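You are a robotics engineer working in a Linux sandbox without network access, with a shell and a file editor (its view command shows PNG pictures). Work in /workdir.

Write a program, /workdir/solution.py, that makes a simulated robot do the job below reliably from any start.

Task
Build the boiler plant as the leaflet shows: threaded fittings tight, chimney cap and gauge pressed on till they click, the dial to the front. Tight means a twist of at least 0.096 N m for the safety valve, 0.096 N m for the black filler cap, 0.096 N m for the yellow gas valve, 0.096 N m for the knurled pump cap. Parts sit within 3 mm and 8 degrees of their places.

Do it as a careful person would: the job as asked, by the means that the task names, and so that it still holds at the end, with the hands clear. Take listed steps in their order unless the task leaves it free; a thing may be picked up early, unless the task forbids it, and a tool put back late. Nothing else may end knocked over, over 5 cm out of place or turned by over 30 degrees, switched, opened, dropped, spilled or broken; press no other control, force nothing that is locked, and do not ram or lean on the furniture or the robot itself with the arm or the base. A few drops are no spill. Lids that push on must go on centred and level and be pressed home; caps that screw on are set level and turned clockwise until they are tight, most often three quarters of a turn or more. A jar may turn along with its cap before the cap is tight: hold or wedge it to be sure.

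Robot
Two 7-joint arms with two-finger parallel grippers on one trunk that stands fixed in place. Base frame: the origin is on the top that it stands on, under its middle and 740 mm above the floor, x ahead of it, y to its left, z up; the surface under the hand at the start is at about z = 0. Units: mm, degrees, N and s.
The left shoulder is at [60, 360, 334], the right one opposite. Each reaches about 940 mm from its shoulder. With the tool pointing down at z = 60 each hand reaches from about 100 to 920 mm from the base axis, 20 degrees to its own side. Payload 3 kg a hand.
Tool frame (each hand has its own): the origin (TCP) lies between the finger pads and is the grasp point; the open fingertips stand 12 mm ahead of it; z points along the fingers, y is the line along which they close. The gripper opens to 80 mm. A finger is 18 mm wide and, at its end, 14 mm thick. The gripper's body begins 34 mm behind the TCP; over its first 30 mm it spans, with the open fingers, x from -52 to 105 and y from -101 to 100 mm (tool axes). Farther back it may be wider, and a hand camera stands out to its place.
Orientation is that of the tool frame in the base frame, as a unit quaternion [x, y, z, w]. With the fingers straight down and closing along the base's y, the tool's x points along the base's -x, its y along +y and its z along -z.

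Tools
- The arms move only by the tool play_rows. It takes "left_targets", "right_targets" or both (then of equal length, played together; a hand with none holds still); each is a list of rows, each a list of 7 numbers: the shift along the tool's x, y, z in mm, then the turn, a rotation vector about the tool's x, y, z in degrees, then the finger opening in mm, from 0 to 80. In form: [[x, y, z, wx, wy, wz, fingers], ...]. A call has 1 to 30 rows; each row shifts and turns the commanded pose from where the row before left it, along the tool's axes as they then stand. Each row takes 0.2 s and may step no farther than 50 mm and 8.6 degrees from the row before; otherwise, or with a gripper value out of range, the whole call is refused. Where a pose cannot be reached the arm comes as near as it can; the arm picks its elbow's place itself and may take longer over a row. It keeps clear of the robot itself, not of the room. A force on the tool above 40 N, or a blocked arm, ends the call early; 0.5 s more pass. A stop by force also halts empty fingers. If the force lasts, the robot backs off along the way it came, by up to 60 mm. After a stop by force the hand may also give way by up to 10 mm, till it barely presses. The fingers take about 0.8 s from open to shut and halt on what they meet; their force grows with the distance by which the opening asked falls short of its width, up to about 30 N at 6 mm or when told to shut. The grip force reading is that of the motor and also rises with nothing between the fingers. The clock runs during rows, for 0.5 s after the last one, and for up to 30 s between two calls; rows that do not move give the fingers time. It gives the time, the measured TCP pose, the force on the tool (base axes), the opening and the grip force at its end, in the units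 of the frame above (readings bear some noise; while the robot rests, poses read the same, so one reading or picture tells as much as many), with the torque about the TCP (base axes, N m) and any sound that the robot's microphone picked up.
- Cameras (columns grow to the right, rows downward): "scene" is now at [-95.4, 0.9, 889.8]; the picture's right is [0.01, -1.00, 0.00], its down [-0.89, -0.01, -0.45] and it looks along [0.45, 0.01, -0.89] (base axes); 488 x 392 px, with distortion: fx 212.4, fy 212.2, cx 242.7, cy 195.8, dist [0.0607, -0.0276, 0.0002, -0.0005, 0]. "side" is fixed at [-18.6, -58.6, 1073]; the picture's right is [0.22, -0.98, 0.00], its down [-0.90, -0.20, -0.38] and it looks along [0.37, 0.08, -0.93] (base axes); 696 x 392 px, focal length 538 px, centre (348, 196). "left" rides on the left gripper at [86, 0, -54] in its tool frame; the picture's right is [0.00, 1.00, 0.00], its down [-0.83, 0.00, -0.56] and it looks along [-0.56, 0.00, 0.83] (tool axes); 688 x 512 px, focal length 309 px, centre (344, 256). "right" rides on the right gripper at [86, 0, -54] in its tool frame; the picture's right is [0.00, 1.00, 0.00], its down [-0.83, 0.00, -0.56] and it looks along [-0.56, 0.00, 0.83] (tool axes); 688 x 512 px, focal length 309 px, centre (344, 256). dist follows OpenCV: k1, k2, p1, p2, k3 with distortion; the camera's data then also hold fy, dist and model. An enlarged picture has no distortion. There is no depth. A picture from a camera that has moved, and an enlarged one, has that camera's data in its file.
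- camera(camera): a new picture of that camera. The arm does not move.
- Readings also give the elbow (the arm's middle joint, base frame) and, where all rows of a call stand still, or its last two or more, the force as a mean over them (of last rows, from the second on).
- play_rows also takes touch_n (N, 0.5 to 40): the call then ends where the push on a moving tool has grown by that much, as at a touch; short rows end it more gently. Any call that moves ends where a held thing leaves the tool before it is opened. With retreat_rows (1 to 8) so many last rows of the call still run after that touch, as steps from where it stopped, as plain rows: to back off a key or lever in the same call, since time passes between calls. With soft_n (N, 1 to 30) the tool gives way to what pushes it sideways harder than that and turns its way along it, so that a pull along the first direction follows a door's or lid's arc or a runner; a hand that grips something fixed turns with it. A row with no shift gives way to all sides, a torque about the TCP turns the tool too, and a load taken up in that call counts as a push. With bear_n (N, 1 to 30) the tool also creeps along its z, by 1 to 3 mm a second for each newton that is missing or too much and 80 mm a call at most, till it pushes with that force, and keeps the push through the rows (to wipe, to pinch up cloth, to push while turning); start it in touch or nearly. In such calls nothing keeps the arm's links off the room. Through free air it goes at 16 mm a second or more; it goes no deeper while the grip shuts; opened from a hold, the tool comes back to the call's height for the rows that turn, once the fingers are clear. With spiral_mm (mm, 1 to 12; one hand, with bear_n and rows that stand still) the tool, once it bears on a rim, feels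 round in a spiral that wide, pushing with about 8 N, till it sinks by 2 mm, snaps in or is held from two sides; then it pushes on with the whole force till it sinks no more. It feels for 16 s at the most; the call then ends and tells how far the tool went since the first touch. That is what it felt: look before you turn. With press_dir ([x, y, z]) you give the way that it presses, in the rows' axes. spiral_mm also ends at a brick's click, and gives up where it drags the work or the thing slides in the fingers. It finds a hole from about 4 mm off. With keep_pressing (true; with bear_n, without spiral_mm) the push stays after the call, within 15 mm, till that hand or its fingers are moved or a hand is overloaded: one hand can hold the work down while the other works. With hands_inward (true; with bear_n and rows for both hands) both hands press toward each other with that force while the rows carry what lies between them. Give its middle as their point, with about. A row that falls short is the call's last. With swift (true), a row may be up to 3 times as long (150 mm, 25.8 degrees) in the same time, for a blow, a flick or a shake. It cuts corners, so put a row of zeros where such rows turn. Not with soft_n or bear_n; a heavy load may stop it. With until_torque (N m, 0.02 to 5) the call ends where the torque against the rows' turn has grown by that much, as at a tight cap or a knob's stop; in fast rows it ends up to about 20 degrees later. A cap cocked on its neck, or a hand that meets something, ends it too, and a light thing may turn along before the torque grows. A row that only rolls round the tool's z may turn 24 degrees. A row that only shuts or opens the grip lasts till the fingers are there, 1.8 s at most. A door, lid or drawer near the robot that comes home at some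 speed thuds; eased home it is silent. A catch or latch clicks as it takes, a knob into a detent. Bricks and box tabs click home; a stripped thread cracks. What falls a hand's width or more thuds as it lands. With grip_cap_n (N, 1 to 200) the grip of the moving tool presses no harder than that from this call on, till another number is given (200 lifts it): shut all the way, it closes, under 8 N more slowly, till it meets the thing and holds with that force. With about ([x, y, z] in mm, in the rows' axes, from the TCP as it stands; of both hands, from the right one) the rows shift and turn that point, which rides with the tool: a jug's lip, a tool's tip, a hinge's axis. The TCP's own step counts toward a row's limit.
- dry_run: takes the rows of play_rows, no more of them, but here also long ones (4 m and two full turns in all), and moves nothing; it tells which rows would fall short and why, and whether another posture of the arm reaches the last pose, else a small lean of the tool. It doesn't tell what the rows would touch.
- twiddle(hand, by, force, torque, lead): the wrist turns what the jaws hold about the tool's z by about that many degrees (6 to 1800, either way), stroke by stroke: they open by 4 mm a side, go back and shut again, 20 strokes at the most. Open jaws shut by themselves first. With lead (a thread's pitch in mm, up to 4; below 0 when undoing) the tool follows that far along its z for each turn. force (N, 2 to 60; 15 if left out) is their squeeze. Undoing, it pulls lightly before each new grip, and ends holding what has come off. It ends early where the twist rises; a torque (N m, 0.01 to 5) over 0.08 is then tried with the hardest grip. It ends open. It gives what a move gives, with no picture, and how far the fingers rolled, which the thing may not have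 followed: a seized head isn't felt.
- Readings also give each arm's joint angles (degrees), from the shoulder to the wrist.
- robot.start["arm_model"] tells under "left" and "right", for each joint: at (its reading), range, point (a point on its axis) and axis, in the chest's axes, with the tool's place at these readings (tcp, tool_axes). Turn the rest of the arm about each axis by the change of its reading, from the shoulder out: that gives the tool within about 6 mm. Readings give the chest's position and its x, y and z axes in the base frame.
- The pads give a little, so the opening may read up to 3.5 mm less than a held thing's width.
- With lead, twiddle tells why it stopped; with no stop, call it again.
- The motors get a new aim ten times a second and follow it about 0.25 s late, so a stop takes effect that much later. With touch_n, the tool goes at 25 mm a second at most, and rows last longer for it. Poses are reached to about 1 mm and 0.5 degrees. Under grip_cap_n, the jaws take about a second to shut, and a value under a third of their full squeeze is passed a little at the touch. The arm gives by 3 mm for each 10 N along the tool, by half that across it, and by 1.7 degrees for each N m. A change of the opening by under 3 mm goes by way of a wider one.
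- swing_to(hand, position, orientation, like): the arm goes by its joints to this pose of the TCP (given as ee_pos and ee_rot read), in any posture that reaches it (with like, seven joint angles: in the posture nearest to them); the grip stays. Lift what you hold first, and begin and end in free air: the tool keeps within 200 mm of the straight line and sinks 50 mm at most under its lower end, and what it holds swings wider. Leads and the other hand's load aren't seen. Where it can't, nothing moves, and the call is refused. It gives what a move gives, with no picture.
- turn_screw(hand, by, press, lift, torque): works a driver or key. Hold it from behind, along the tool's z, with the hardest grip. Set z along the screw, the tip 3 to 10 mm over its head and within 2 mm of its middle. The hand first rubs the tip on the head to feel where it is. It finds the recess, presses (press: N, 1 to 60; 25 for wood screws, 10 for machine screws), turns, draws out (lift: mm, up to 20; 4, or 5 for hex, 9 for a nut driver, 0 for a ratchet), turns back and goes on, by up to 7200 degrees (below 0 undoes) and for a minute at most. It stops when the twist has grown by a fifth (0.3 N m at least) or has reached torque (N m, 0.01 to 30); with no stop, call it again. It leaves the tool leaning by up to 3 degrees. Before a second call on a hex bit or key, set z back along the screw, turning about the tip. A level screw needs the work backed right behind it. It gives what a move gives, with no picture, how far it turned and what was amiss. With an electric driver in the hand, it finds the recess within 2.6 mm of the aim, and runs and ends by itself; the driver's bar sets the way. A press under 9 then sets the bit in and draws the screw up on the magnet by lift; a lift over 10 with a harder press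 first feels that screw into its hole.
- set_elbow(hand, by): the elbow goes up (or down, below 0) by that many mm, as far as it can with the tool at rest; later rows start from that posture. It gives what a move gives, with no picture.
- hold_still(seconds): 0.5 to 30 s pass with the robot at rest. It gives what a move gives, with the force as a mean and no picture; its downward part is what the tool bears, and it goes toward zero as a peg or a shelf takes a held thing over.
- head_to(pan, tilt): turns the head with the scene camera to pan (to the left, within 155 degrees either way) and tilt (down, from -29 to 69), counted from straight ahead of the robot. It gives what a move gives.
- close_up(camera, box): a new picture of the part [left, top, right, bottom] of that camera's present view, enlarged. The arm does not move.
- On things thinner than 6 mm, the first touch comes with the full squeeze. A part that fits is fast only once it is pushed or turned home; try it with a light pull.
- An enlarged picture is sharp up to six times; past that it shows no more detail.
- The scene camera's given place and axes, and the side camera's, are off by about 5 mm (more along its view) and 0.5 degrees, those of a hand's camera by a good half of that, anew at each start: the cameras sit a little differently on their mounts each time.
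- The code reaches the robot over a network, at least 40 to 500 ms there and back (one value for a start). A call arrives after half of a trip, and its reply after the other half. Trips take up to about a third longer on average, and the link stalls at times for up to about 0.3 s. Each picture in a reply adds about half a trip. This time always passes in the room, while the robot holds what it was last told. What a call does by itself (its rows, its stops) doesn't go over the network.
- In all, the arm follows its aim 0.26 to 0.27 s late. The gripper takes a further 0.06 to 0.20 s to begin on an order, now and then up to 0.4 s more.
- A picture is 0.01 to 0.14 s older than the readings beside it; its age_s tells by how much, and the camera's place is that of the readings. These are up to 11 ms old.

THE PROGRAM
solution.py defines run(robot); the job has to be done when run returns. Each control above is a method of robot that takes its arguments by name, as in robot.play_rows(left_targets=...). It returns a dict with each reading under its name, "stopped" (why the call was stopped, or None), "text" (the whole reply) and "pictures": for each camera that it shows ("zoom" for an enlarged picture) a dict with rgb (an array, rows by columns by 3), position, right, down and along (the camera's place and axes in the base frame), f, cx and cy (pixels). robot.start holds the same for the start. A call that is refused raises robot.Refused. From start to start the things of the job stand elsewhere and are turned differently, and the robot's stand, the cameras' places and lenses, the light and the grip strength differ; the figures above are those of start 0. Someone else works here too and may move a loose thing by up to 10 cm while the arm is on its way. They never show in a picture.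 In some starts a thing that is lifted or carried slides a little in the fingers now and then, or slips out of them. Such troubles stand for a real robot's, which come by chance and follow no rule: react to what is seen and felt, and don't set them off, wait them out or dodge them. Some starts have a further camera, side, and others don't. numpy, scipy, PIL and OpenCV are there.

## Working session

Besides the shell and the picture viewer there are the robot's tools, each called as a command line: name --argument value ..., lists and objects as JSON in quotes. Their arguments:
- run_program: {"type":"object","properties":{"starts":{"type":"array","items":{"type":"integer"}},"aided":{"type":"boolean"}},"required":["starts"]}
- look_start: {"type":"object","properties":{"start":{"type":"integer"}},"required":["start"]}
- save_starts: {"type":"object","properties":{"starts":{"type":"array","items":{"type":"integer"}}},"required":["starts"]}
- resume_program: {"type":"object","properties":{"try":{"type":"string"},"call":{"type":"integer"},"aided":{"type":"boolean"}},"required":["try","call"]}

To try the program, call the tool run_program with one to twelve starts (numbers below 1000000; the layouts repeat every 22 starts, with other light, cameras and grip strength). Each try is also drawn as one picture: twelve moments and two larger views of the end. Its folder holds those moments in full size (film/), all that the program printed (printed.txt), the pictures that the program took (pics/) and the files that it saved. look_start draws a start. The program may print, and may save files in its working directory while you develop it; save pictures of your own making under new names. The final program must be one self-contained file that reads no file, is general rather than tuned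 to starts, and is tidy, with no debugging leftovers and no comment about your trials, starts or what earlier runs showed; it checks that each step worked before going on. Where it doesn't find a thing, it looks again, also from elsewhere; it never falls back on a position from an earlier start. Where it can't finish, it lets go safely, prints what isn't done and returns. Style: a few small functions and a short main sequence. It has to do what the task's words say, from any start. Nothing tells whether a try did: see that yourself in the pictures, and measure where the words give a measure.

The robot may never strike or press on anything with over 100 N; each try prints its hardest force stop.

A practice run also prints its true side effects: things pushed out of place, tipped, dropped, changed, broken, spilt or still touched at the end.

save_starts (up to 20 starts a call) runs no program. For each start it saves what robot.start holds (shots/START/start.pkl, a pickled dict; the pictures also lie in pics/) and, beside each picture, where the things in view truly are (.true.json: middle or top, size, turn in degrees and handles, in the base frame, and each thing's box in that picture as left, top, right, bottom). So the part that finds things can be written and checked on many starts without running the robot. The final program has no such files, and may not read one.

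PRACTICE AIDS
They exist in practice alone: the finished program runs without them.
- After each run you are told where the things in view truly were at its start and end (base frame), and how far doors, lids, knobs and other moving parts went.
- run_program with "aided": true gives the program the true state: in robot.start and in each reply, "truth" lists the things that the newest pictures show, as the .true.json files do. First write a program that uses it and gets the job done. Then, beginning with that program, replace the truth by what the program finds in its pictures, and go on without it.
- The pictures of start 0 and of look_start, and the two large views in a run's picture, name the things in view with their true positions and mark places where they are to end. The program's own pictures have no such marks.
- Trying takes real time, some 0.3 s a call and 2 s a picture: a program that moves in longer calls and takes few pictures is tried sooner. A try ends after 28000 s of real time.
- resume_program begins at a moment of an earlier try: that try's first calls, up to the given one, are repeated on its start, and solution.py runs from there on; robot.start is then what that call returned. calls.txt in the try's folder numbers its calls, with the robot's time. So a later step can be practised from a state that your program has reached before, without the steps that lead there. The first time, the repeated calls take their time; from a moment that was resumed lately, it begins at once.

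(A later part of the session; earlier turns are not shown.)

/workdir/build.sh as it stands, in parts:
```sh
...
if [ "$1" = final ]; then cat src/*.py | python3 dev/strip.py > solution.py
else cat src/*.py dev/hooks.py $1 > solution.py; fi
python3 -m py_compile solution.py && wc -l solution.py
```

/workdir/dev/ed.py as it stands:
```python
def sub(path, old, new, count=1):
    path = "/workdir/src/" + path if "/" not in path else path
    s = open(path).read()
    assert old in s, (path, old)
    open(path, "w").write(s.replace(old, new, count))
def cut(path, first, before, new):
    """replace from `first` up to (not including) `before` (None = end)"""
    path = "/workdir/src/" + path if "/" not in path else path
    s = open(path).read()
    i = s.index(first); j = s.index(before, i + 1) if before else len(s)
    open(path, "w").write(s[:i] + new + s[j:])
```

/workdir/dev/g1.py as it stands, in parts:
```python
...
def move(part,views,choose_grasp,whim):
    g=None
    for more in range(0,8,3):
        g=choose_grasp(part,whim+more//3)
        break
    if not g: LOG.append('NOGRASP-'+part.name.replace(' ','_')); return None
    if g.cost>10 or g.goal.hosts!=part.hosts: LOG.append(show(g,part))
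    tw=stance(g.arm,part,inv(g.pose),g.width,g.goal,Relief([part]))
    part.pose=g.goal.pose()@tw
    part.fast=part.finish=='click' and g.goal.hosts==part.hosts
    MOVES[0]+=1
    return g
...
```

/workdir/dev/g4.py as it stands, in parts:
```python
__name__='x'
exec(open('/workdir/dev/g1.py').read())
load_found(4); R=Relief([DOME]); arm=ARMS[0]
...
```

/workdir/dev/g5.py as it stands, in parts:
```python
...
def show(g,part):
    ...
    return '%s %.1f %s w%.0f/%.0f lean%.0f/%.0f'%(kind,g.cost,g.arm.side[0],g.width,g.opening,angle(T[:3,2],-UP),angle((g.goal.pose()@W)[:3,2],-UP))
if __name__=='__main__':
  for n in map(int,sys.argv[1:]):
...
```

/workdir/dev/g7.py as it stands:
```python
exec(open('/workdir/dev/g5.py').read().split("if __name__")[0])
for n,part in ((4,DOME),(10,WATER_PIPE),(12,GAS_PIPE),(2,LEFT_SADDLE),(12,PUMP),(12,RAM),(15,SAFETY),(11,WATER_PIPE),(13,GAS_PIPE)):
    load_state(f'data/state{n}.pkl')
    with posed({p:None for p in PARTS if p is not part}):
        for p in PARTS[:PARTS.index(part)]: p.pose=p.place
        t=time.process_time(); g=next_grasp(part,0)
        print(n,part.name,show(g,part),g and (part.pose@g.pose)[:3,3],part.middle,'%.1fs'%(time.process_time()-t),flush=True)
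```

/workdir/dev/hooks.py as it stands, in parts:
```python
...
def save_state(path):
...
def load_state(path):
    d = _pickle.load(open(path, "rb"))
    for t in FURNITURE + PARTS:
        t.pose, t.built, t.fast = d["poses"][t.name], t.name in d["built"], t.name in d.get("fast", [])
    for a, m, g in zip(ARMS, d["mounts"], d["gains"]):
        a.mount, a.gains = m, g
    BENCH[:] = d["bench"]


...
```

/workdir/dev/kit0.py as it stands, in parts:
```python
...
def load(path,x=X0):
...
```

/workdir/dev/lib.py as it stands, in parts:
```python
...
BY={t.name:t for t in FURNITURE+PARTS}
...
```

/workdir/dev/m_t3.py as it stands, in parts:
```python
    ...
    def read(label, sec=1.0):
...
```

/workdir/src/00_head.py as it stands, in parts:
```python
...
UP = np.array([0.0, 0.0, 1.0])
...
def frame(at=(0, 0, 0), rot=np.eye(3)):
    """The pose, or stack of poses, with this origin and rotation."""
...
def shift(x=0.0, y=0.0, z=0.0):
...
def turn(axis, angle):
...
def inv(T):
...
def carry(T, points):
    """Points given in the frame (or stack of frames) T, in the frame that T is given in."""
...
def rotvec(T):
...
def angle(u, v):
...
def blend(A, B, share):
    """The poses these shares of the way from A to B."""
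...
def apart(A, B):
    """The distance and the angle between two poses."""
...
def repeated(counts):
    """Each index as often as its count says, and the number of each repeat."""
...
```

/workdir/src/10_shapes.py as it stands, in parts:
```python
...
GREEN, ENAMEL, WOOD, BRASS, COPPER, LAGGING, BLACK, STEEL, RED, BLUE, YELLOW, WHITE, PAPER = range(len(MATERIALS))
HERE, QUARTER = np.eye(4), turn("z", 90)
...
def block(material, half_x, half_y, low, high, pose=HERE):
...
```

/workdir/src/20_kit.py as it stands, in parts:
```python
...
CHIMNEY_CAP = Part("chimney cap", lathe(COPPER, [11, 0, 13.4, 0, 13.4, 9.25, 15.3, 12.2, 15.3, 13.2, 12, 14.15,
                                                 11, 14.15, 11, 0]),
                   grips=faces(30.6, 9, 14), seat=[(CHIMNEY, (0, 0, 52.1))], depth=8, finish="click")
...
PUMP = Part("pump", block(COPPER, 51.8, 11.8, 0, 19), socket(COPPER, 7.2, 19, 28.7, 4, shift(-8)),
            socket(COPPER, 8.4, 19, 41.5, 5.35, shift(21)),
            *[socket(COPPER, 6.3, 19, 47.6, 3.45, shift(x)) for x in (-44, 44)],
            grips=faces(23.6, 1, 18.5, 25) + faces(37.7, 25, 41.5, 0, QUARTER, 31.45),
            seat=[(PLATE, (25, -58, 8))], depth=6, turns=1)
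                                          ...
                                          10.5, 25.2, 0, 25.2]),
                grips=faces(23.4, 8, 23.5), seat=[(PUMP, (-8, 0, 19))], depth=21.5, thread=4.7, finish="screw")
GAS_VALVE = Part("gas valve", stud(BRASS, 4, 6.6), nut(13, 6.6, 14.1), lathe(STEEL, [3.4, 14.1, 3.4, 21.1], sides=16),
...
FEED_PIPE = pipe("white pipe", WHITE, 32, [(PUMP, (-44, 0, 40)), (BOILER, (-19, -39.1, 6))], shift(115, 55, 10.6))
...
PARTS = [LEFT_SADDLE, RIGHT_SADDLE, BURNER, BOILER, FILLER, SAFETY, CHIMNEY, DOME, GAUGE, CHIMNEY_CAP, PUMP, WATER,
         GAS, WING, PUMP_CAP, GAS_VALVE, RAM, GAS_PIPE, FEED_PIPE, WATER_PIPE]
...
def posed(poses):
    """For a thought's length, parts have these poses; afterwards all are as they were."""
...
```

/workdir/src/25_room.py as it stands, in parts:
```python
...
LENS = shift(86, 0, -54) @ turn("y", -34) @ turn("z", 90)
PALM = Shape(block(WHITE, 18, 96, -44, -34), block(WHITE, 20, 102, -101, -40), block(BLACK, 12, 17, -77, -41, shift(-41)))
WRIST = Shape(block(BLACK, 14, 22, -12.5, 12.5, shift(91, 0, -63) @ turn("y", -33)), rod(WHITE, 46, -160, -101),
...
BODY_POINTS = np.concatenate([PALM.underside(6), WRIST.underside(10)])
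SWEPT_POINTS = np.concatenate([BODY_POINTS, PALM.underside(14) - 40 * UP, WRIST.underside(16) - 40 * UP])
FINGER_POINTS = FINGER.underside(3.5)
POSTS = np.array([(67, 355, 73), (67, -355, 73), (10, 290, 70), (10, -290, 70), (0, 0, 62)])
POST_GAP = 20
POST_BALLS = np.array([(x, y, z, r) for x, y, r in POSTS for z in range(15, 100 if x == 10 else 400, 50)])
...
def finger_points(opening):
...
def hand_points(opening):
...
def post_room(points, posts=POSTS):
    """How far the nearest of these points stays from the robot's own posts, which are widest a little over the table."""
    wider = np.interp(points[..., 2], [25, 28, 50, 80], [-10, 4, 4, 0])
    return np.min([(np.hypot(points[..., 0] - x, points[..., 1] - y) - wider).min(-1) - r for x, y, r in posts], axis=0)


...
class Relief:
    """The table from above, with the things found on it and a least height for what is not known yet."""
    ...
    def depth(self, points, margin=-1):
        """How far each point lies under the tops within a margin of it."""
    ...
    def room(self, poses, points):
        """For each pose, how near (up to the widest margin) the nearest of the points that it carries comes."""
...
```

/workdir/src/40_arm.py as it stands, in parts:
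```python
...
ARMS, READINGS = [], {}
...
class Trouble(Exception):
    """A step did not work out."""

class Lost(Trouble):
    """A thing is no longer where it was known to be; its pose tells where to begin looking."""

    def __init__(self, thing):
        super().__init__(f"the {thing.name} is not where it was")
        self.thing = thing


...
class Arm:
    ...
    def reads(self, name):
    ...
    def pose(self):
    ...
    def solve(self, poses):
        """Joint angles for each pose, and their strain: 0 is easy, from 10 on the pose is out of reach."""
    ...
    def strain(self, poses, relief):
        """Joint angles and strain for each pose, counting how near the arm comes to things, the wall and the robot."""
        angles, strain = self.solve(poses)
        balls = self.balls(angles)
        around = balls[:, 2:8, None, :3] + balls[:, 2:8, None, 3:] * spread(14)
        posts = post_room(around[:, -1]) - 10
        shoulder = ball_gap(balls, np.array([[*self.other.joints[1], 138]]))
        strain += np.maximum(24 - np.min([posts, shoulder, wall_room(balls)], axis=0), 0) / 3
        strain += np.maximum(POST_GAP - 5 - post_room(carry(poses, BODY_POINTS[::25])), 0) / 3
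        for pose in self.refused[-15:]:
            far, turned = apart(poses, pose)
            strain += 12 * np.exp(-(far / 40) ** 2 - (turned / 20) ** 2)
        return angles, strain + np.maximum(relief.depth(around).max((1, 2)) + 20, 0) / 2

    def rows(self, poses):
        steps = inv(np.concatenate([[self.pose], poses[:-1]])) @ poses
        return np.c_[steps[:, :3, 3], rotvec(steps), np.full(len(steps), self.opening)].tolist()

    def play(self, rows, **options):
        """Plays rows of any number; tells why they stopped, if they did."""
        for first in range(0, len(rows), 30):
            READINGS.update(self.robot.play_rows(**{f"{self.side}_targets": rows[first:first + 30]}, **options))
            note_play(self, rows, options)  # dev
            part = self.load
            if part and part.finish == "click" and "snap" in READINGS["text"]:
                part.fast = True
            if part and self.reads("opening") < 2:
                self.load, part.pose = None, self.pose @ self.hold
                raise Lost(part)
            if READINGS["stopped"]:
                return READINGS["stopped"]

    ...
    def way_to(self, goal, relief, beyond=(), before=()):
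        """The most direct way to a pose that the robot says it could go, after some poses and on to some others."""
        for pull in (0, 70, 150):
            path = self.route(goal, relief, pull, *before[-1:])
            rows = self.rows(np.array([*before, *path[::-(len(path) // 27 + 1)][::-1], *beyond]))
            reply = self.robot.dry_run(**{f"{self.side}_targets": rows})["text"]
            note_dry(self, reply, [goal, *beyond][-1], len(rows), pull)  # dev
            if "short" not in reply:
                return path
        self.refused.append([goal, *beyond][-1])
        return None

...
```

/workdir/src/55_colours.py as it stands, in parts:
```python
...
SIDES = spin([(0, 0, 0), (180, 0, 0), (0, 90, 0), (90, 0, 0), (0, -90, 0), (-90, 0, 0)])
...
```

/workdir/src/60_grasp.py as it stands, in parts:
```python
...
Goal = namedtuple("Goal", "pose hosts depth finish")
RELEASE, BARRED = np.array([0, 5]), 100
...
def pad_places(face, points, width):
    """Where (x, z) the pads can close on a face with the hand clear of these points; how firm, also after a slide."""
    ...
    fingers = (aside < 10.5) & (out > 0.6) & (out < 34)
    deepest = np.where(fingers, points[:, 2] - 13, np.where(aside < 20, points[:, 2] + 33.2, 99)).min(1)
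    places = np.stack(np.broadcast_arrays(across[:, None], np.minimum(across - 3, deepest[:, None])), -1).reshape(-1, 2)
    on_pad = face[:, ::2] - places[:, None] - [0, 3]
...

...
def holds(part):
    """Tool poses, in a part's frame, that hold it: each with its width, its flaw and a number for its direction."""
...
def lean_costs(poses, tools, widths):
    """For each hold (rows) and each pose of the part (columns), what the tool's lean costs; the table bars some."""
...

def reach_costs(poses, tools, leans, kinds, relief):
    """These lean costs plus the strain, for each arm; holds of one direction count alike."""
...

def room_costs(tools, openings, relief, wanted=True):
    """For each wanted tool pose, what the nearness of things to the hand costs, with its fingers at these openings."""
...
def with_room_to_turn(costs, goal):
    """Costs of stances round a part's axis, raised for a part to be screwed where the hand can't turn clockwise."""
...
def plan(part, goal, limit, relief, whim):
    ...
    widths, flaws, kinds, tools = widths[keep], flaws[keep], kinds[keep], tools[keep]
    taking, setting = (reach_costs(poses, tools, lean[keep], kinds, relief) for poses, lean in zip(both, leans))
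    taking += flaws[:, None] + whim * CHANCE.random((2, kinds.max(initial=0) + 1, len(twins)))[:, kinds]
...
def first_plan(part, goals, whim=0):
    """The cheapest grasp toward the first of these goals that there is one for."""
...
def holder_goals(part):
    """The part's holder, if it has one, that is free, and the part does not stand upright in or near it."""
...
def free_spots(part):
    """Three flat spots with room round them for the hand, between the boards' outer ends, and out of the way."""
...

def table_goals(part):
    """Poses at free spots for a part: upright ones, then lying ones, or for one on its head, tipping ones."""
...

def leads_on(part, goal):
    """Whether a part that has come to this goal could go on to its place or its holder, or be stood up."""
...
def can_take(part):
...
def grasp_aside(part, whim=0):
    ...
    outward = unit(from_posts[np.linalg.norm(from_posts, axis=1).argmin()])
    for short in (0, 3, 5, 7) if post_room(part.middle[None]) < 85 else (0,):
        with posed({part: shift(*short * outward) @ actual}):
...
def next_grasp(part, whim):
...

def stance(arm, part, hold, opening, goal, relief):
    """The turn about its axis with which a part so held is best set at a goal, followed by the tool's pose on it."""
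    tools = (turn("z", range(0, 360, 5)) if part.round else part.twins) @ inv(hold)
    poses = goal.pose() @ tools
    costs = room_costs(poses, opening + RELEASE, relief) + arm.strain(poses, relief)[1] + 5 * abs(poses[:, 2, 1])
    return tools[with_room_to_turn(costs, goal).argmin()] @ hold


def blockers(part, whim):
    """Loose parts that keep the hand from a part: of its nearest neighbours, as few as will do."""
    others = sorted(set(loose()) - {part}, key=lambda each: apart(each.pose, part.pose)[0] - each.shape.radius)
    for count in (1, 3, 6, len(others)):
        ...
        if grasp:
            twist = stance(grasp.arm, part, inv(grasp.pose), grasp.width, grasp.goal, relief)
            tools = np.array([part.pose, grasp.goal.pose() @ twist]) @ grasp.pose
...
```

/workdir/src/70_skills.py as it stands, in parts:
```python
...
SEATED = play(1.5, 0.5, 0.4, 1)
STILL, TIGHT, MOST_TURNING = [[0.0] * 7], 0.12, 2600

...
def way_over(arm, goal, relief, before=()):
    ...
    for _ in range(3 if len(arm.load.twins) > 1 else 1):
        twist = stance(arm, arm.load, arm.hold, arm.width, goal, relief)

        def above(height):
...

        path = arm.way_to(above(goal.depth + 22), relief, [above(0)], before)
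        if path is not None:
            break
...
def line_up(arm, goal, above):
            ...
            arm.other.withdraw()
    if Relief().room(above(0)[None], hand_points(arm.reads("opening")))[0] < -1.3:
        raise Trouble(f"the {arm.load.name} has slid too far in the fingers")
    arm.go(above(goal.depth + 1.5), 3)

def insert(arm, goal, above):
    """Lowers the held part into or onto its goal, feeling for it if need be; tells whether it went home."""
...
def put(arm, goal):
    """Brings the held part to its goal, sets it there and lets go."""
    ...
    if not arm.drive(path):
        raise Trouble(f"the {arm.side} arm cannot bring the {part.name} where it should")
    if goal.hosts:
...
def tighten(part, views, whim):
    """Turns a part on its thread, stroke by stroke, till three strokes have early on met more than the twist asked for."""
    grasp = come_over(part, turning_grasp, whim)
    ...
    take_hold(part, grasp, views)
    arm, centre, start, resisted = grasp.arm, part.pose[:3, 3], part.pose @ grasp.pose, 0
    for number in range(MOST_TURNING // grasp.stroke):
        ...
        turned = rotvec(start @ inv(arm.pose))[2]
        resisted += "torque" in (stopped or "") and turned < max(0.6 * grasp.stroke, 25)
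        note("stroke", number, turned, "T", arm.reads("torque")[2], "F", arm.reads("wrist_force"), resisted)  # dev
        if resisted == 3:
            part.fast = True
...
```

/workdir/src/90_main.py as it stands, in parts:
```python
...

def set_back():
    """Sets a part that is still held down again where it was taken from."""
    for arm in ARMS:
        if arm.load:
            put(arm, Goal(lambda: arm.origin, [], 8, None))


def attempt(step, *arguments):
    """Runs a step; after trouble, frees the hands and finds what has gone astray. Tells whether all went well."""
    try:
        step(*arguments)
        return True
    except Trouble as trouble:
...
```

View /workdir/tmp/a.png

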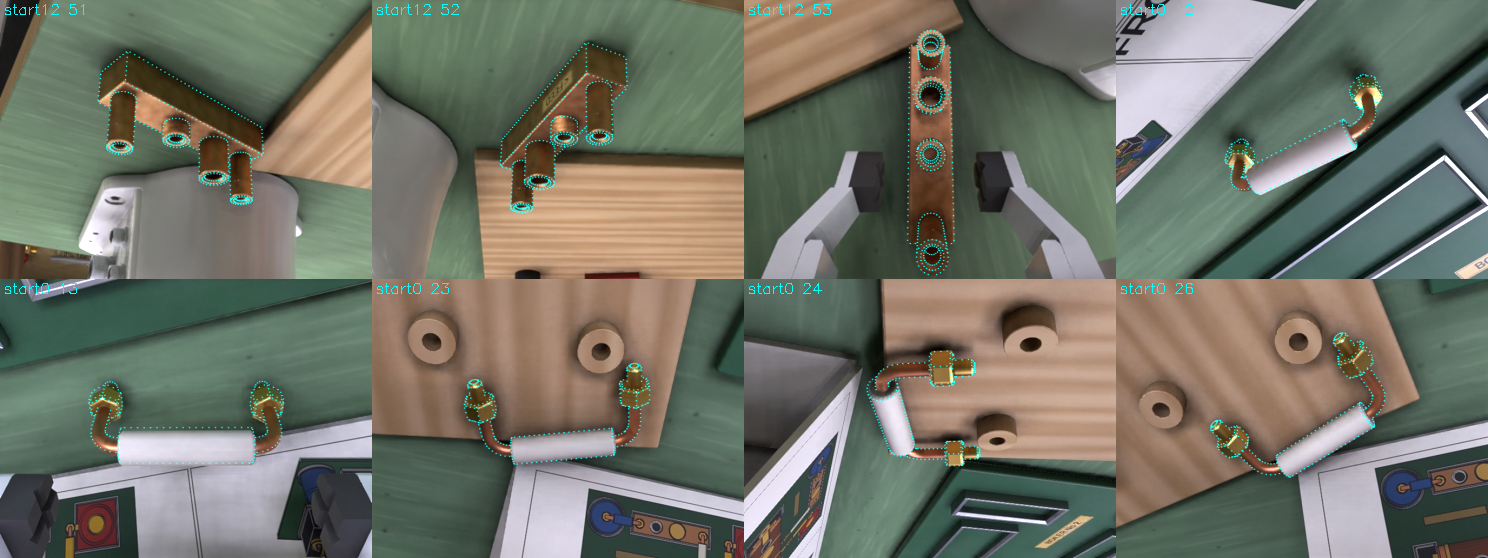

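```bash
cd /workdir && export OMP_NUM_THREADS=1 OPENBLAS_NUM_THREADS=1; python3 - <<'E'
import sys; sys.path.insert(0,'dev')
from ed import *
sub('25_room.py','block(BLACK, 12, 17, -77, -41, shift(-41))','block(BLACK, 17, 17, -77, -41, shift(-36))')
sub('25_room.py','(67, 355, 73), (67, -355, 73)','(62, 360, 80), (62, -360, 80)')
sub('25_room.py','POST_GAP = 20','POST_GAP = 22')
sub('25_room.py','[-10, 4, 4, 0]','[-12, 2, 2, 0]')
sub('60_grasp.py','''    deepest = np.where(fingers, points[:, 2] - 13, np.where(aside < 20, points[:, 2] + 33.2, 99)).min(1)
''','''    fittings = (aside < 110) & (abs(points[:, 1]) < 24)
    deepest = (points[:, 2] + np.select([fingers, aside < 21, fittings], [-13, 33.2, 39.5], 999)).min(1)
''')
sub('20_kit.py','seat=[(PUMP, (-8, 0, 19))], depth=21.5, thread=4.7','seat=[(PUMP, (-8, 0, 20.5))], depth=20, thread=3')
sub('70_skills.py','0.12, 2600','0.12, 2000')
sub('70_skills.py','''    if Relief().room(above(0)[None], hand_points(arm.reads("opening")))[0] < -1.3:
        raise Trouble(f"the {arm.load.name} has slid too far in the fingers")
''','')
sub('dev/hooks.py','d["poses"][t.name]','d["poses"].get(t.name)')
sub('60_grasp.py','(0, 3, 5, 7) if','(0, 3, 5, 7, 9) if')
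E
ls runs/026_start0/states runs/026_start12/states | tr '\n' ' '
cat > dev/g6.py <<'E'
exec(open('/workdir/dev/g5.py').read().split("if __name__")[0])
def breakdown(path,part,alone=False,top=4):
    load_state(path)
    if angle(part.pose[:3,2],UP)<4: part.pose=frame(part.middle)@turn('z',rotvec(part.pose)[2])@frame(-part.shape.middle)
    with posed({p:None for p in PARTS if p is not part and alone}):
        relief=Relief([part])
        twins=turn("z", np.degrees(np.arctan2(part.pose[2, 1], part.pose[2, 0])) * part.round) @ part.twins
        widths,flaws,kinds,tools=holds(part); poses=part.pose@twins
        lean=lean_costs(poses,tools,widths); k,t=np.nonzero(lean<BARRED); T=poses[t]@tools[k]
        print(path,part.name,len(tools),'holds',len(k),'poses', part.middle, part.pose[:3,0], part.pose[:3,2])
        pr=np.array([post_room(carry(T[i],hand_points(widths[k[i]]+7)))-POST_GAP for i in range(len(T))])
        rf=np.array([relief.room(T[i:i+1],finger_points(widths[k[i]]+7))[0] for i in range(len(T))]); rb=relief.room(T,SWEPT_POINTS)
        for arm in ARMS:
            ang,s0=arm.solve(T); _,s=arm.strain(T,relief)
            tot=s+flaws[k]+lean[k,t]+np.maximum(3-pr,0)*3+np.maximum(2-np.minimum(rf,rb),0)*10
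            for i in np.argsort(tot)[:top]: print(' ',arm.side[0],'tot %.1f ik %.1f strain %.1f post %.1f fing %.1f body %.1f flaw %.1f w %.0f lean %.0f'%(tot[i],s0[i],s[i],pr[i],rf[i],rb[i],flaws[k[i]],widths[k[i]],angle(T[i,:3,2],-UP)),T[i,:3,3].round(),T[i,:3,0].round(1))
        t=time.process_time(); print('   =>',show(next_grasp(part,0),part),'%.0fs'%(time.process_time()-t))
if __name__=='__main__':
    for a in sys.argv[1:]:
        p,n,*alone=a.split(':'); breakdown(p,BY[n.replace('_',' ')],bool(alone))
E
f=$(ls runs/026_start0/states | sort -n | sed -n 2p); timeout 500 python3 dev/g6.py runs/026_start0/states/$f:white_pipe data/state12.pkl:pump:1 data/state4.pkl:dome:1
```

```text
runs/026_start0/states: 152.pkl 159.pkl 192.pkl 198.pkl 235.pkl 241.pkl 273.pkl 279.pkl 312.pkl 318.pkl 366.pkl 372.pkl 406.pkl 412.pkl 450.pkl  runs/026_start12/states: 122.pkl 128.pkl 166.pkl 172.pkl 204.pkl 210.pkl 226.pkl 241.pkl 256.pkl 282.pkl 291.pkl 326.pkl 332.pkl 363.pkl 369.pkl 403.pkl 409.pkl 448.pkl 86.pkl 92.pkl runs/026_start0/states/159.pkl white pipe 28862 holds 6743 poses [ 502.58 -198.48   16.38] [-0.37  0.93 -0.  ] [ 0.93  0.37 -0.04]
  l tot 4.4 ik 0.0 strain 0.0 post 243.7 fing 2.6 body 10.3 flaw 4.3 w 11 lean 3 [ 504. -232.   25.] [-0.9 -0.4 -0.1]
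  l tot 4.4 ik 0.0 strain 0.0 post 253.4 fing 2.8 body 5.0 flaw 4.3 w 11 lean 2 [ 508. -231.   25.] [-0.9 -0.4  0. ]
  l tot 4.4 ik 0.0 strain 0.0 post 242.1 fing 2.5 body 12.0 flaw 4.3 w 11 lean 3 [ 502. -233.   25.] [-0.9 -0.4 -0.1]
  l tot 4.5 ik 0.0 strain 0.0 post 240.4 fing 2.4 body 13.0 flaw 4.4 w 11 lean 3 [ 501. -234.   24.] [-0.9 -0.4 -0.1]
  r tot 4.4 ik 0.0 strain 0.0 post 243.7 fing 2.6 body 10.3 flaw 4.3 w 11 lean 3 [ 504. -232.   25.] [-0.9 -0.4 -0.1]
  r tot 4.4 ik 0.0 strain 0.0 post 253.4 fing 2.8 body 5.0 flaw 4.3 w 11 lean 2 [ 508. -231.   25.] [-0.9 -0.4  0. ]
  r tot 4.4 ik 0.0 strain 0.0 post 242.1 fing 2.5 body 12.0 flaw 4.3 w 11 lean 3 [ 502. -233.   25.] [-0.9 -0.4 -0.1]
  r tot 4.5 ik 0.0 strain 0.0 post 240.4 fing 2.4 body 13.0 flaw 4.4 w 11 lean 3 [ 501. -234.   24.] [-0.9 -0.4 -0.1]
   => NONE 21s
data/state12.pkl pump 5688 holds 1536 poses [177.23 450.35  25.07] [-0.22 -0.97  0.  ] [0. 0. 1.]
  l tot 15.5 ik 0.5 strain 0.5 post 38.5 fing 11.2 body 5.6 flaw 11.7 w 24 lean 55 [183. 476.  25.] [-0.1 -0.6  0.8]
  l tot 15.9 ik 0.4 strain 0.4 post 40.0 fing 8.6 body 3.0 flaw 12.1 w 24 lean 55 [183. 478.  23.] [-0.1 -0.6  0.8]
  l tot 16.7 ik 0.6 strain 0.6 post 33.9 fing 13.8 body 8.2 flaw 12.8 w 24 lean 55 [183. 474.  28.] [-0.1 -0.6  0.8]
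  l tot 17.5 ik 1.4 strain 1.4 post 29.5 fing 13.0 body 13.4 flaw 13.1 w 24 lean 50 [183. 474.  28.] [-0.1 -0.6  0.8]
  r tot 39.0 ik 0.5 strain 2.3 post -5.7 fing 19.6 body 16.4 flaw 8.7 w 38 lean 35 [179. 418.  44.] [ 0.8 -0.2 -0.6]
  r tot 39.7 ik 1.3 strain 1.3 post -4.9 fing 19.3 body 7.0 flaw 12.6 w 38 lean 40 [181. 417.  44.] [ 0.7 -0.2 -0.6]
  r tot 40.0 ik 1.1 strain 1.1 post -6.2 fing 20.0 body 8.3 flaw 8.9 w 38 lean 40 [179. 418.  45.] [ 0.7 -0.2 -0.6]
  r tot 41.4 ik 0.2 strain 6.6 post -4.9 fing 18.9 body 20.0 flaw 9.5 w 38 lean 30 [180. 418.  43.] [ 0.8 -0.2 -0.5]
   => final 25.1 l w24/40 lean50/50 0s
data/state4.pkl dome 2610 holds 14088 poses [ 173.01 -367.1    15.03] [ 1.   -0.01  0.  ] [0. 0. 1.]
  l tot 43.0 ik 0.1 strain 1.1 post -7.0 fing 7.1 body 3.2 flaw 10.2 w 30 lean 30 [ 182. -367.   22.] [ 0.9 -0.  -0.5]
  l tot 45.9 ik 0.1 strain 1.7 post -8.8 fing 8.1 body 4.2 flaw 7.3 w 30 lean 30 [ 181. -367.   23.] [ 0.9 -0.  -0.5]
  l tot 47.1 ik 0.1 strain 1.7 post -9.8 fing 6.4 body 2.4 flaw 5.5 w 30 lean 30 [ 180. -367.   21.] [ 0.9 -0.  -0.5]
  l tot 47.5 ik 0.1 strain 1.1 post -8.1 fing 5.4 body 1.4 flaw 6.0 w 30 lean 30 [ 181. -367.   20.] [ 0.9 -0.  -0.5]
  r tot 68.9 ik 4.2 strain 7.5 post -14.6 fing 11.4 body 2.1 flaw 5.5 w 30 lean 50 [ 177. -367.   26.] [-0.6  0.   0.8]
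  r tot 75.2 ik 4.3 strain 6.9 post -16.9 fing 11.2 body 2.1 flaw 5.5 w 30 lean 50 [ 176. -368.   26.] [-0.6  0.2  0.8]
  r tot 76.4 ik 4.4 strain 8.1 post -15.9 fing 13.0 body 3.6 flaw 8.6 w 30 lean 50 [ 175. -367.   28.] [-0.6  0.   0.8]
  r tot 79.3 ik 4.1 strain 6.8 post -13.4 fing 9.9 body 0.5 flaw 5.6 w 30 lean 50 [ 178. -367.   25.] [-0.6  0.   0.8]Traceback (most recent call last):
  File "/workdir/dev/g6.py", line 20, in <module>
    p,n,*alone=a.split(':'); breakdown(p,BY[n.replace('_',' ')],bool(alone))
                             ~~~~~~~~~^^^^^^^^^^^^^^^^^^^^^^^^^^^^^^^^^^^^^^
  File "/workdir/dev/g6.py", line 17, in breakdown
    t=time.process_time(); print('   =>',show(next_grasp(part,0),part),'%.0fs'%(time.process_time()-t))
                                              ~~~~~~~~~~^^^^^^^^
  File "/workdir/src/60_grasp.py", line 222, in next_grasp
    return first_plan(part, [final_goal(part)], whim) or grasp_aside(part, whim)
           ~~~~~~~~~~^^^^^^^^^^^^^^^^^^^^^^^^^^^^^^^^
  File "/workdir/src/60_grasp.py", line 122, in first_plan
    return next(filter(None, (plan(part, goal, limit + whim, relief, whim) for goal in goals for limit in (7, 30))), None)
  File "/workdir/src/60_grasp.py", line 122, in <genexpr>
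    return next(filter(None, (plan(part, goal, limit + whim, relief, whim) for goal in goals for limit in (7, 30))), None)
                              ~~~~^^^^^^^^^^^^^^^^^^^^^^^^^^^^^^^^^^^^^^^^
  File "/workdir/src/60_grasp.py", line 96, in plan
    (widths, flaws, kinds, tools), both = holds(part), (part.pose @ twins, goal.pose() @ part.twins)
                                                                           ~~~~~~~~~^^
  File "/workdir/src/60_grasp.py", line 152, in <lambda>
    return Goal(lambda: shift(z=part.thread) @ part.place, part.hosts, part.depth - part.thread, part.finish)
                                               ^^^^^^^^^^
  File "/workdir/src/20_kit.py", line 33, in place
    points = np.array([carry(host.pose, [point])[0] for host, point in self.seat])
                       ~~~~~^^^^^^^^^^^^^^^^^^^^
  File "/workdir/src/00_head.py", line 52, in carry
    return np.asarray(points) @ np.swapaxes(T[..., :3, :3], -1, -2) + T[..., None, :3, 3]
                                            ~^^^^^^^^^^^^^
TypeError: 'NoneType' object is not subscriptable
```

```bash
cd /workdir && export OMP_NUM_THREADS=1 OPENBLAS_NUM_THREADS=1; python3 - <<'E'
import sys; sys.path.insert(0,'dev')
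from ed import *
sub('40_arm.py','''        strain += np.maximum(POST_GAP - 5 - post_room(carry(poses, BODY_POINTS[::25])), 0) / 3
''','')
cut('60_grasp.py','def reach_costs','def room_costs','''def plainly_blocked(tools, widths, relief):
    """At which tool poses some corner of the hand, with its fingers at these widths, is in a thing or a post."""
    points = HAND_CORNERS + widths[:, None, None] / 2 * np.sign(HAND_CORNERS) * [0, 1, 0] * (HAND_CORNERS[:, 2:] > -30)
    points = carry(tools.astype("f4"), points.astype("f4"))
    blocked = relief.depth(points, 0).max(1) > 0
    near = ~blocked & (post_room(tools[:, None, :3, 3]) < 130)
    blocked[near] = post_room(points[near]) < POST_GAP
    return blocked


def reach_costs(poses, tools, widths, leans, kinds, relief):
    """These lean costs plus the strain, for each arm; for the strain, holds of one direction count alike."""
    k, t = np.nonzero(leans < BARRED)
    leans[k, t] += BARRED * plainly_blocked(poses[t] @ tools[k], widths[k], relief)
    k, t = np.nonzero(leans < BARRED)
    _, first, same = np.unique(kinds[k] * len(poses) + t, return_index=True, return_inverse=True)
    costs = np.array([leans, leans])
    for arm, cost in zip(ARMS, costs if len(k) else []):
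        strain = arm.strain(poses[t[first]] @ tools[k[first]], relief)[1][same]
        cost[k, t] += strain + BARRED * (strain > 8)
    return costs


''')
sub('60_grasp.py','reach_costs(poses, tools, lean[keep], kinds, relief)','reach_costs(poses, tools, widths, lean[keep], kinds, relief)')
sub('25_room.py','POSTS = np.array','''HAND_CORNERS = np.array([(x, side * y, z) for side in (1, -1) for x, y, z in [
    (-9, 3, 12), (9, 3, 12), (-9, 14, 12), (9, 14, 12), (0, 26, -14), (-52, 16, -41), (-52, 16, -76), (96, 21, -46), (108, 21, -62),
    *itertools.product((-18, 18), (15, 55, 95), (-34,)), (-20, 101, -45), (20, 101, -45), (0, 101, -100), (-32, 32, -150)]])
POSTS = np.array''')
# rows of any length
cut('40_arm.py','    def rows(self, poses):','    def play(self','''    def rows(self, poses, short=True):
        """The rows that lead through these poses; if they are to be short, long steps are split."""
        poses = np.array([self.pose, *poses])
        far, turned = apart(poses[:-1], poses[1:])
        counts = (short * np.maximum(far / 49, turned / 8.5)).astype(int) + 1
        k, nth = repeated(counts)
        poses = np.array([poses[0], *blend(poses[k], poses[k + 1], (nth + 1) / counts[k])])
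        steps = inv(poses[:-1]) @ poses[1:]
        return np.c_[steps[:, :3, 3], rotvec(steps), np.full(len(steps), self.opening)].tolist()

''')
sub('40_arm.py','rows = self.rows(np.array([*before, *path[::-(len(path) // 27 + 1)][::-1], *beyond]))','rows = self.rows([*before, *path[::-(len(path) // 27 + 1)][::-1], *beyond], short=False)')
sub('40_arm.py','''class Lost(Trouble):''','''class OutOfReach(Trouble):
    """The arm has no way to bring what it holds to a goal."""


class Lost(Trouble):''')
sub('70_skills.py','raise Trouble(f"the {arm.side} arm cannot bring','raise OutOfReach(f"the {arm.side} arm cannot bring')
cut('60_grasp.py','def stance','def blockers','''def stance(arm, part, hold, opening, goal, relief):
    """The turn about its axis with which a part so held is best set at a goal, and what that costs."""
    tools = (turn("z", range(0, 360, 5)) if part.round else part.twins) @ inv(hold)
    poses = goal.pose() @ tools
    costs = room_costs(poses, opening + RELEASE, relief)
    costs += (costs >= BARRED) * -relief.room(poses, hand_points(opening)).clip(max=1) * 10
    costs = with_room_to_turn(costs + arm.strain(poses, relief)[1] + 5 * abs(poses[:, 2, 1]), goal)
    return tools[costs.argmin()] @ hold, costs.min()


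''')
sub('60_grasp.py','twist = stance(grasp.arm, part, inv(grasp.pose), grasp.width, grasp.goal, relief)','twist, _ = stance(grasp.arm, part, inv(grasp.pose), grasp.width, grasp.goal, relief)')
sub('70_skills.py','''        twist = stance(arm, arm.load, arm.hold, arm.width, goal, relief)
''','''        twist, cost = stance(arm, arm.load, arm.hold, arm.width, goal, relief)
''')
sub('70_skills.py','''        path = arm.way_to(above(goal.depth + 22), relief, [above(0)], before)
''','''        path = arm.way_to(above(goal.depth + 22), relief, [above(0)], before) if cost < BARRED + 60 else None
''')
cut('90_main.py','def set_back','def attempt','''def set_back():
    """Sets a part that is still held down again as it lay: where it was taken from, else at a free spot."""
    for arm in [arm for arm in ARMS if arm.load]:
        elsewhere = (laid(arm.load, spot, turn("z", heading) @ frame(rot=arm.origin[:3, :3]))
                     for spot in free_spots(arm.load) for heading in range(0, 360, 45))
        for pose in itertools.chain([arm.origin], elsewhere):
            with suppress(OutOfReach):
                return put(arm, Goal(lambda: pose, [], 8, None))
        raise Trouble(f"the {arm.load.name} cannot be set down")


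''')
cut('60_grasp.py','def table_goals','def leads_on','''def laid(part, spot, turned):
    """The pose of a part that rests on a spot, so turned."""
    pose = turned @ frame(-part.shape.middle)
    return frame(spot - UP * carry(pose, part.shape.corners)[:, 2].min()) @ pose


def table_goals(part):
    """Poses at free spots for a part: upright ones, then lying ones, or for one on its head, tipping ones."""
    spots, lying = list(free_spots(part)), SIDES[2:{1: 6, 2: 4}.get(len(part.twins), 3)]
    lying = turn("y", 120) if part.pose[2, 2] < -0.8 else lying[np.argmax(lying[:, 2, :3] @ part.pose[2, :3])]
    for side in [HERE] if part.pose[2, 2] > 0.8 else [HERE, lying]:
        for spot, heading in itertools.product(spots, [0] if part.round and side is HERE else range(0, 360, 45)):
            yield Goal(lambda pose=laid(part, spot, turn("z", heading) @ side): pose, [], 0, None)


''')
sub('70_skills.py','''    arm, centre, start, resisted = grasp.arm, part.pose[:3, 3], part.pose @ grasp.pose, 0''','''    arm, centre, start, resisted = grasp.arm, part.pose[:3, 3], part.pose @ grasp.pose, []''')
sub('70_skills.py','''        resisted += "torque" in (stopped or "") and turned < max(0.6 * grasp.stroke, 25)''','''        resisted.append("torque" in (stopped or "") and turned < max(0.6 * grasp.stroke, 25))''')
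sub('70_skills.py','''arm.reads("wrist_force"), resisted)''','''arm.reads("wrist_force"), sum(resisted[-5:]))''')
sub('70_skills.py','if resisted == 3:','if sum(resisted[-5:]) == 3:')
sub('70_skills.py','till three strokes have early on met more than the twist asked for.','till three of the last five meet more than the twist asked for early on.')
sub('dev/g1.py','tw=stance(g.arm,part,inv(g.pose),g.width,g.goal,Relief([part]))','tw,_=stance(g.arm,part,inv(g.pose),g.width,g.goal,Relief([part]))')
sub('dev/g6.py',"    with posed({p:None for p in PARTS if p is not part and alone}):\n","    with posed({p:None for p in PARTS if p is not part and alone}):\n        for p in PARTS[:PARTS.index(part)]*alone: p.pose=p.place\n")
E
cat >> dev/g7.py <<'E'
load_state('runs/026_start0/states/159.pkl'); t=time.process_time(); print(show(next_grasp(FEED_PIPE,0),FEED_PIPE),'%.1fs'%(time.process_time()-t))
E
(timeout 300 python3 dev/g1.py 5 > tmp/g1a.txt 2>&1 &) ; timeout 500 python3 dev/g7.py; sleep 30; cat tmp/g1a.txt
```

```text
4 dome table 16.0 l w30/46 lean29/30 [ 191.87 -367.32   19.51] [ 173.01 -367.1    15.03] 2.4s
10 blue pipe table 16.5 l w12/19 lean25/25 [ 193.12 -317.42   16.63] [ 193.11 -334.63    7.04] 3.3s
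12 yellow pipe holder 17.2 r w11/27 lean30/30 [122.83 -29.62  20.64] [101.2  -10.91  21.06] 2.8s
2 left saddle final 12.9 r w60/76 lean35/35 [186.51 348.86  31.74] [173.52 346.26  23.64] 1.5s
12 pump table 25.2 l w24/40 lean50/50 [182.71 474.48  27.62] [177.23 450.35  25.07] 1.3s
12 pump ram final 15.9 r w16/32 lean55/55 [ 134.05 -459.04   43.57] [ 131.18 -455.77   23.4 ] 0.8s
15 safety valve final 12.0 l w14/30 lean27/45 [ 191.81 -333.74   24.28] [ 183.69 -335.34   12.95] 0.5s
11 blue pipe final 17.5 r w12/19 lean60/60 [ 196.54 -370.19   40.91] [ 191.53 -363.12   20.96] 0.4s
13 yellow pipe final 4.8 r w12/28 lean5/5 [157.56  -0.03  36.59] [157.57  -0.1   21.11] 0.2s
NONE 14.5s
5 moves 12 cpu 28 left_saddle>T:13r safety_valve>H:7r yellow_pipe>H:3l left_saddle:16r boiler:10l (fil 102/7) (saf 111/4) NOGRASP-chimney_cap FAILED the chimney cap could not be fitted
```

```bash
cd /workdir && export OMP_NUM_THREADS=1 OPENBLAS_NUM_THREADS=1; cat > dev/g8.py <<'E'
exec(open('/workdir/dev/g6.py').read().split("if __name__")[0])
load_state('runs/026_start0/states/159.pkl'); part=FEED_PIPE
print('take',bool(can_take(part)),'spots',list(free_spots(part)),'holder',len(holder_goals(part)))
for g in list(table_goals(part))[::3]:
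    s=first_plan(part,[g]); print(g.pose()[:3,3].round(),g.pose()[2,2].round(),show(s,part), s and show(leads_on(part,g),part))
load_state('data/state5.pkl'); part=CHIMNEY_CAP
for p in PARTS[:PARTS.index(part)]: p.pose=p.place; p.built=True
print(part.middle,part.pose[:3,2],'take',bool(can_take(part)),'spots',list(free_spots(part)))
for g in list(table_goals(part))[::3]:
    s=first_plan(part,[g]); print(g.pose()[:3,3].round(),g.pose()[2,2].round(),show(s,part), s and show(leads_on(part,g),part))
save_state('tmp/s5.pkl'); breakdown('tmp/s5.pkl',part)
E
timeout 500 python3 dev/g8.py
```

```text
Traceback (most recent call last):
  File "/workdir/dev/g8.py", line 1, in <module>
    exec(open('/workdir/dev/g6.py').read().split("if __name__")[0])
    ~~~~^^^^^^^^^^^^^^^^^^^^^^^^^^^^^^^^^^^^^^^^^^^^^^^^^^^^^^^^^^^
  File "<string>", line 1
    exec(open('/workdir/dev/g5.py').read().split("
                                                 ^
SyntaxError: unterminated string literal (detected at line 1)
```

```bash
cd /workdir && export OMP_NUM_THREADS=1 OPENBLAS_NUM_THREADS=1; sed -i '1s/.*/exec(open("\/workdir\/dev\/g6.py").read().rsplit("if __name__",1)[0])/' dev/g8.py; timeout 500 python3 dev/g8.py
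```

```text
take True spots [array([ 560.  , -452.24,    0.  ], dtype=float32), array([ 215.  , -122.24,    0.  ], dtype=float32), array([260.  , 447.76,   0.  ], dtype=float32)] holder 1
[ 560. -452.    0.] 1.0 NONE None
[ 560. -452.    0.] 1.0 NONE None
[ 560. -452.    0.] 1.0 NONE None
[ 215. -122.    0.] 1.0 NONE None
[ 215. -122.    0.] 1.0 NONE None
[ 215. -122.    0.] 1.0 NONE None
[260. 448.   0.] 1.0 NONE None
[260. 448.   0.] 1.0 NONE None
[ 560. -431.    7.] 0.0 table 8.0 r w11/27 lean3/5 NONE
[ 545. -467.    7.] 0.0 table 8.0 r w11/27 lean3/5 NONE
[ 581. -452.    7.] 0.0 table 8.0 r w11/27 lean3/5 NONE
[ 200. -107.    7.] 0.0 table 8.7 l w11/27 lean7/5 NONE
[ 215. -143.    7.] 0.0 table 9.6 l w11/27 lean3/5 NONE
[ 230. -107.    7.] 0.0 table 8.0 l w11/27 lean3/5 NONE
[239. 448.   7.] 0.0 NONE None
[275. 433.   7.] 0.0 table 22.3 l w69/80 lean23/25 NONE
[ 269.27 -319.31   17.44] [-0.14 -0.02 -0.99] take False spots [array([350.  , 483.7 ,   9.75], dtype=float32), array([ 245. , -176.3,   10. ], dtype=float32), array([ 530. , -266.3,   10. ], dtype=float32)]
[350. 484.  10.] 1.0 NONE None
[344. 484.  30.] -0.0 NONE None
[354. 479.  30.] -0.0 NONE None
[350. 490.  30.] -0.0 NONE None
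[ 241. -181.   30.] -0.0 NONE None
[ 251. -176.   30.] -0.0 NONE None
[ 241. -172.   30.] -0.0 NONE None
[ 530. -272.   30.] -0.0 NONE None
[ 534. -262.   30.] -0.0 NONE None
tmp/s5.pkl chimney cap 2078 holds 9616 poses [ 269.27 -319.31   17.44] [ 0.99 -0.1  -0.13] [-0.14 -0.02 -0.99]
  l tot 22.1 ik 0.0 strain 0.0 post 51.7 fing 0.9 body 20.0 flaw 11.3 w 31 lean 3 [ 264. -320.   23.] [ 1.   0.2 -0.1]
  l tot 22.5 ik 0.0 strain 0.0 post 53.8 fing 0.8 body 20.0 flaw 10.8 w 31 lean 2 [ 270. -319.   23.] [1.  0.2 0. ]
  l tot 22.7 ik 0.0 strain 0.0 post 53.1 fing 0.9 body 20.0 flaw 11.2 w 31 lean 3 [ 265. -320.   23.] [ 1.   0.2 -0.1]
  l tot 23.1 ik 0.0 strain 0.0 post 52.4 fing 0.8 body 20.0 flaw 10.9 w 31 lean 2 [ 268. -319.   23.] [1.  0.2 0. ]
  r tot 39.6 ik 5.5 strain 5.5 post 49.7 fing -0.2 body 20.0 flaw 11.3 w 31 lean 3 [ 264. -318.   23.] [ 1.  -0.1 -0. ]
  r tot 45.1 ik 3.8 strain 3.8 post 81.8 fing -0.9 body 1.0 flaw 10.9 w 31 lean 28 [ 270. -319.   24.] [ 0.9  0.1 -0.5]
  r tot 45.1 ik 3.8 strain 3.8 post 43.6 fing -0.9 body -0.5 flaw 10.9 w 31 lean 28 [ 270. -319.   24.] [-0.9 -0.1  0.5]
  r tot 49.1 ik 5.7 strain 5.7 post 34.6 fing -1.1 body 4.5 flaw 10.8 w 31 lean 23 [ 270. -319.   23.] [-0.9 -0.1  0.4]
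   => NONE 0s
```

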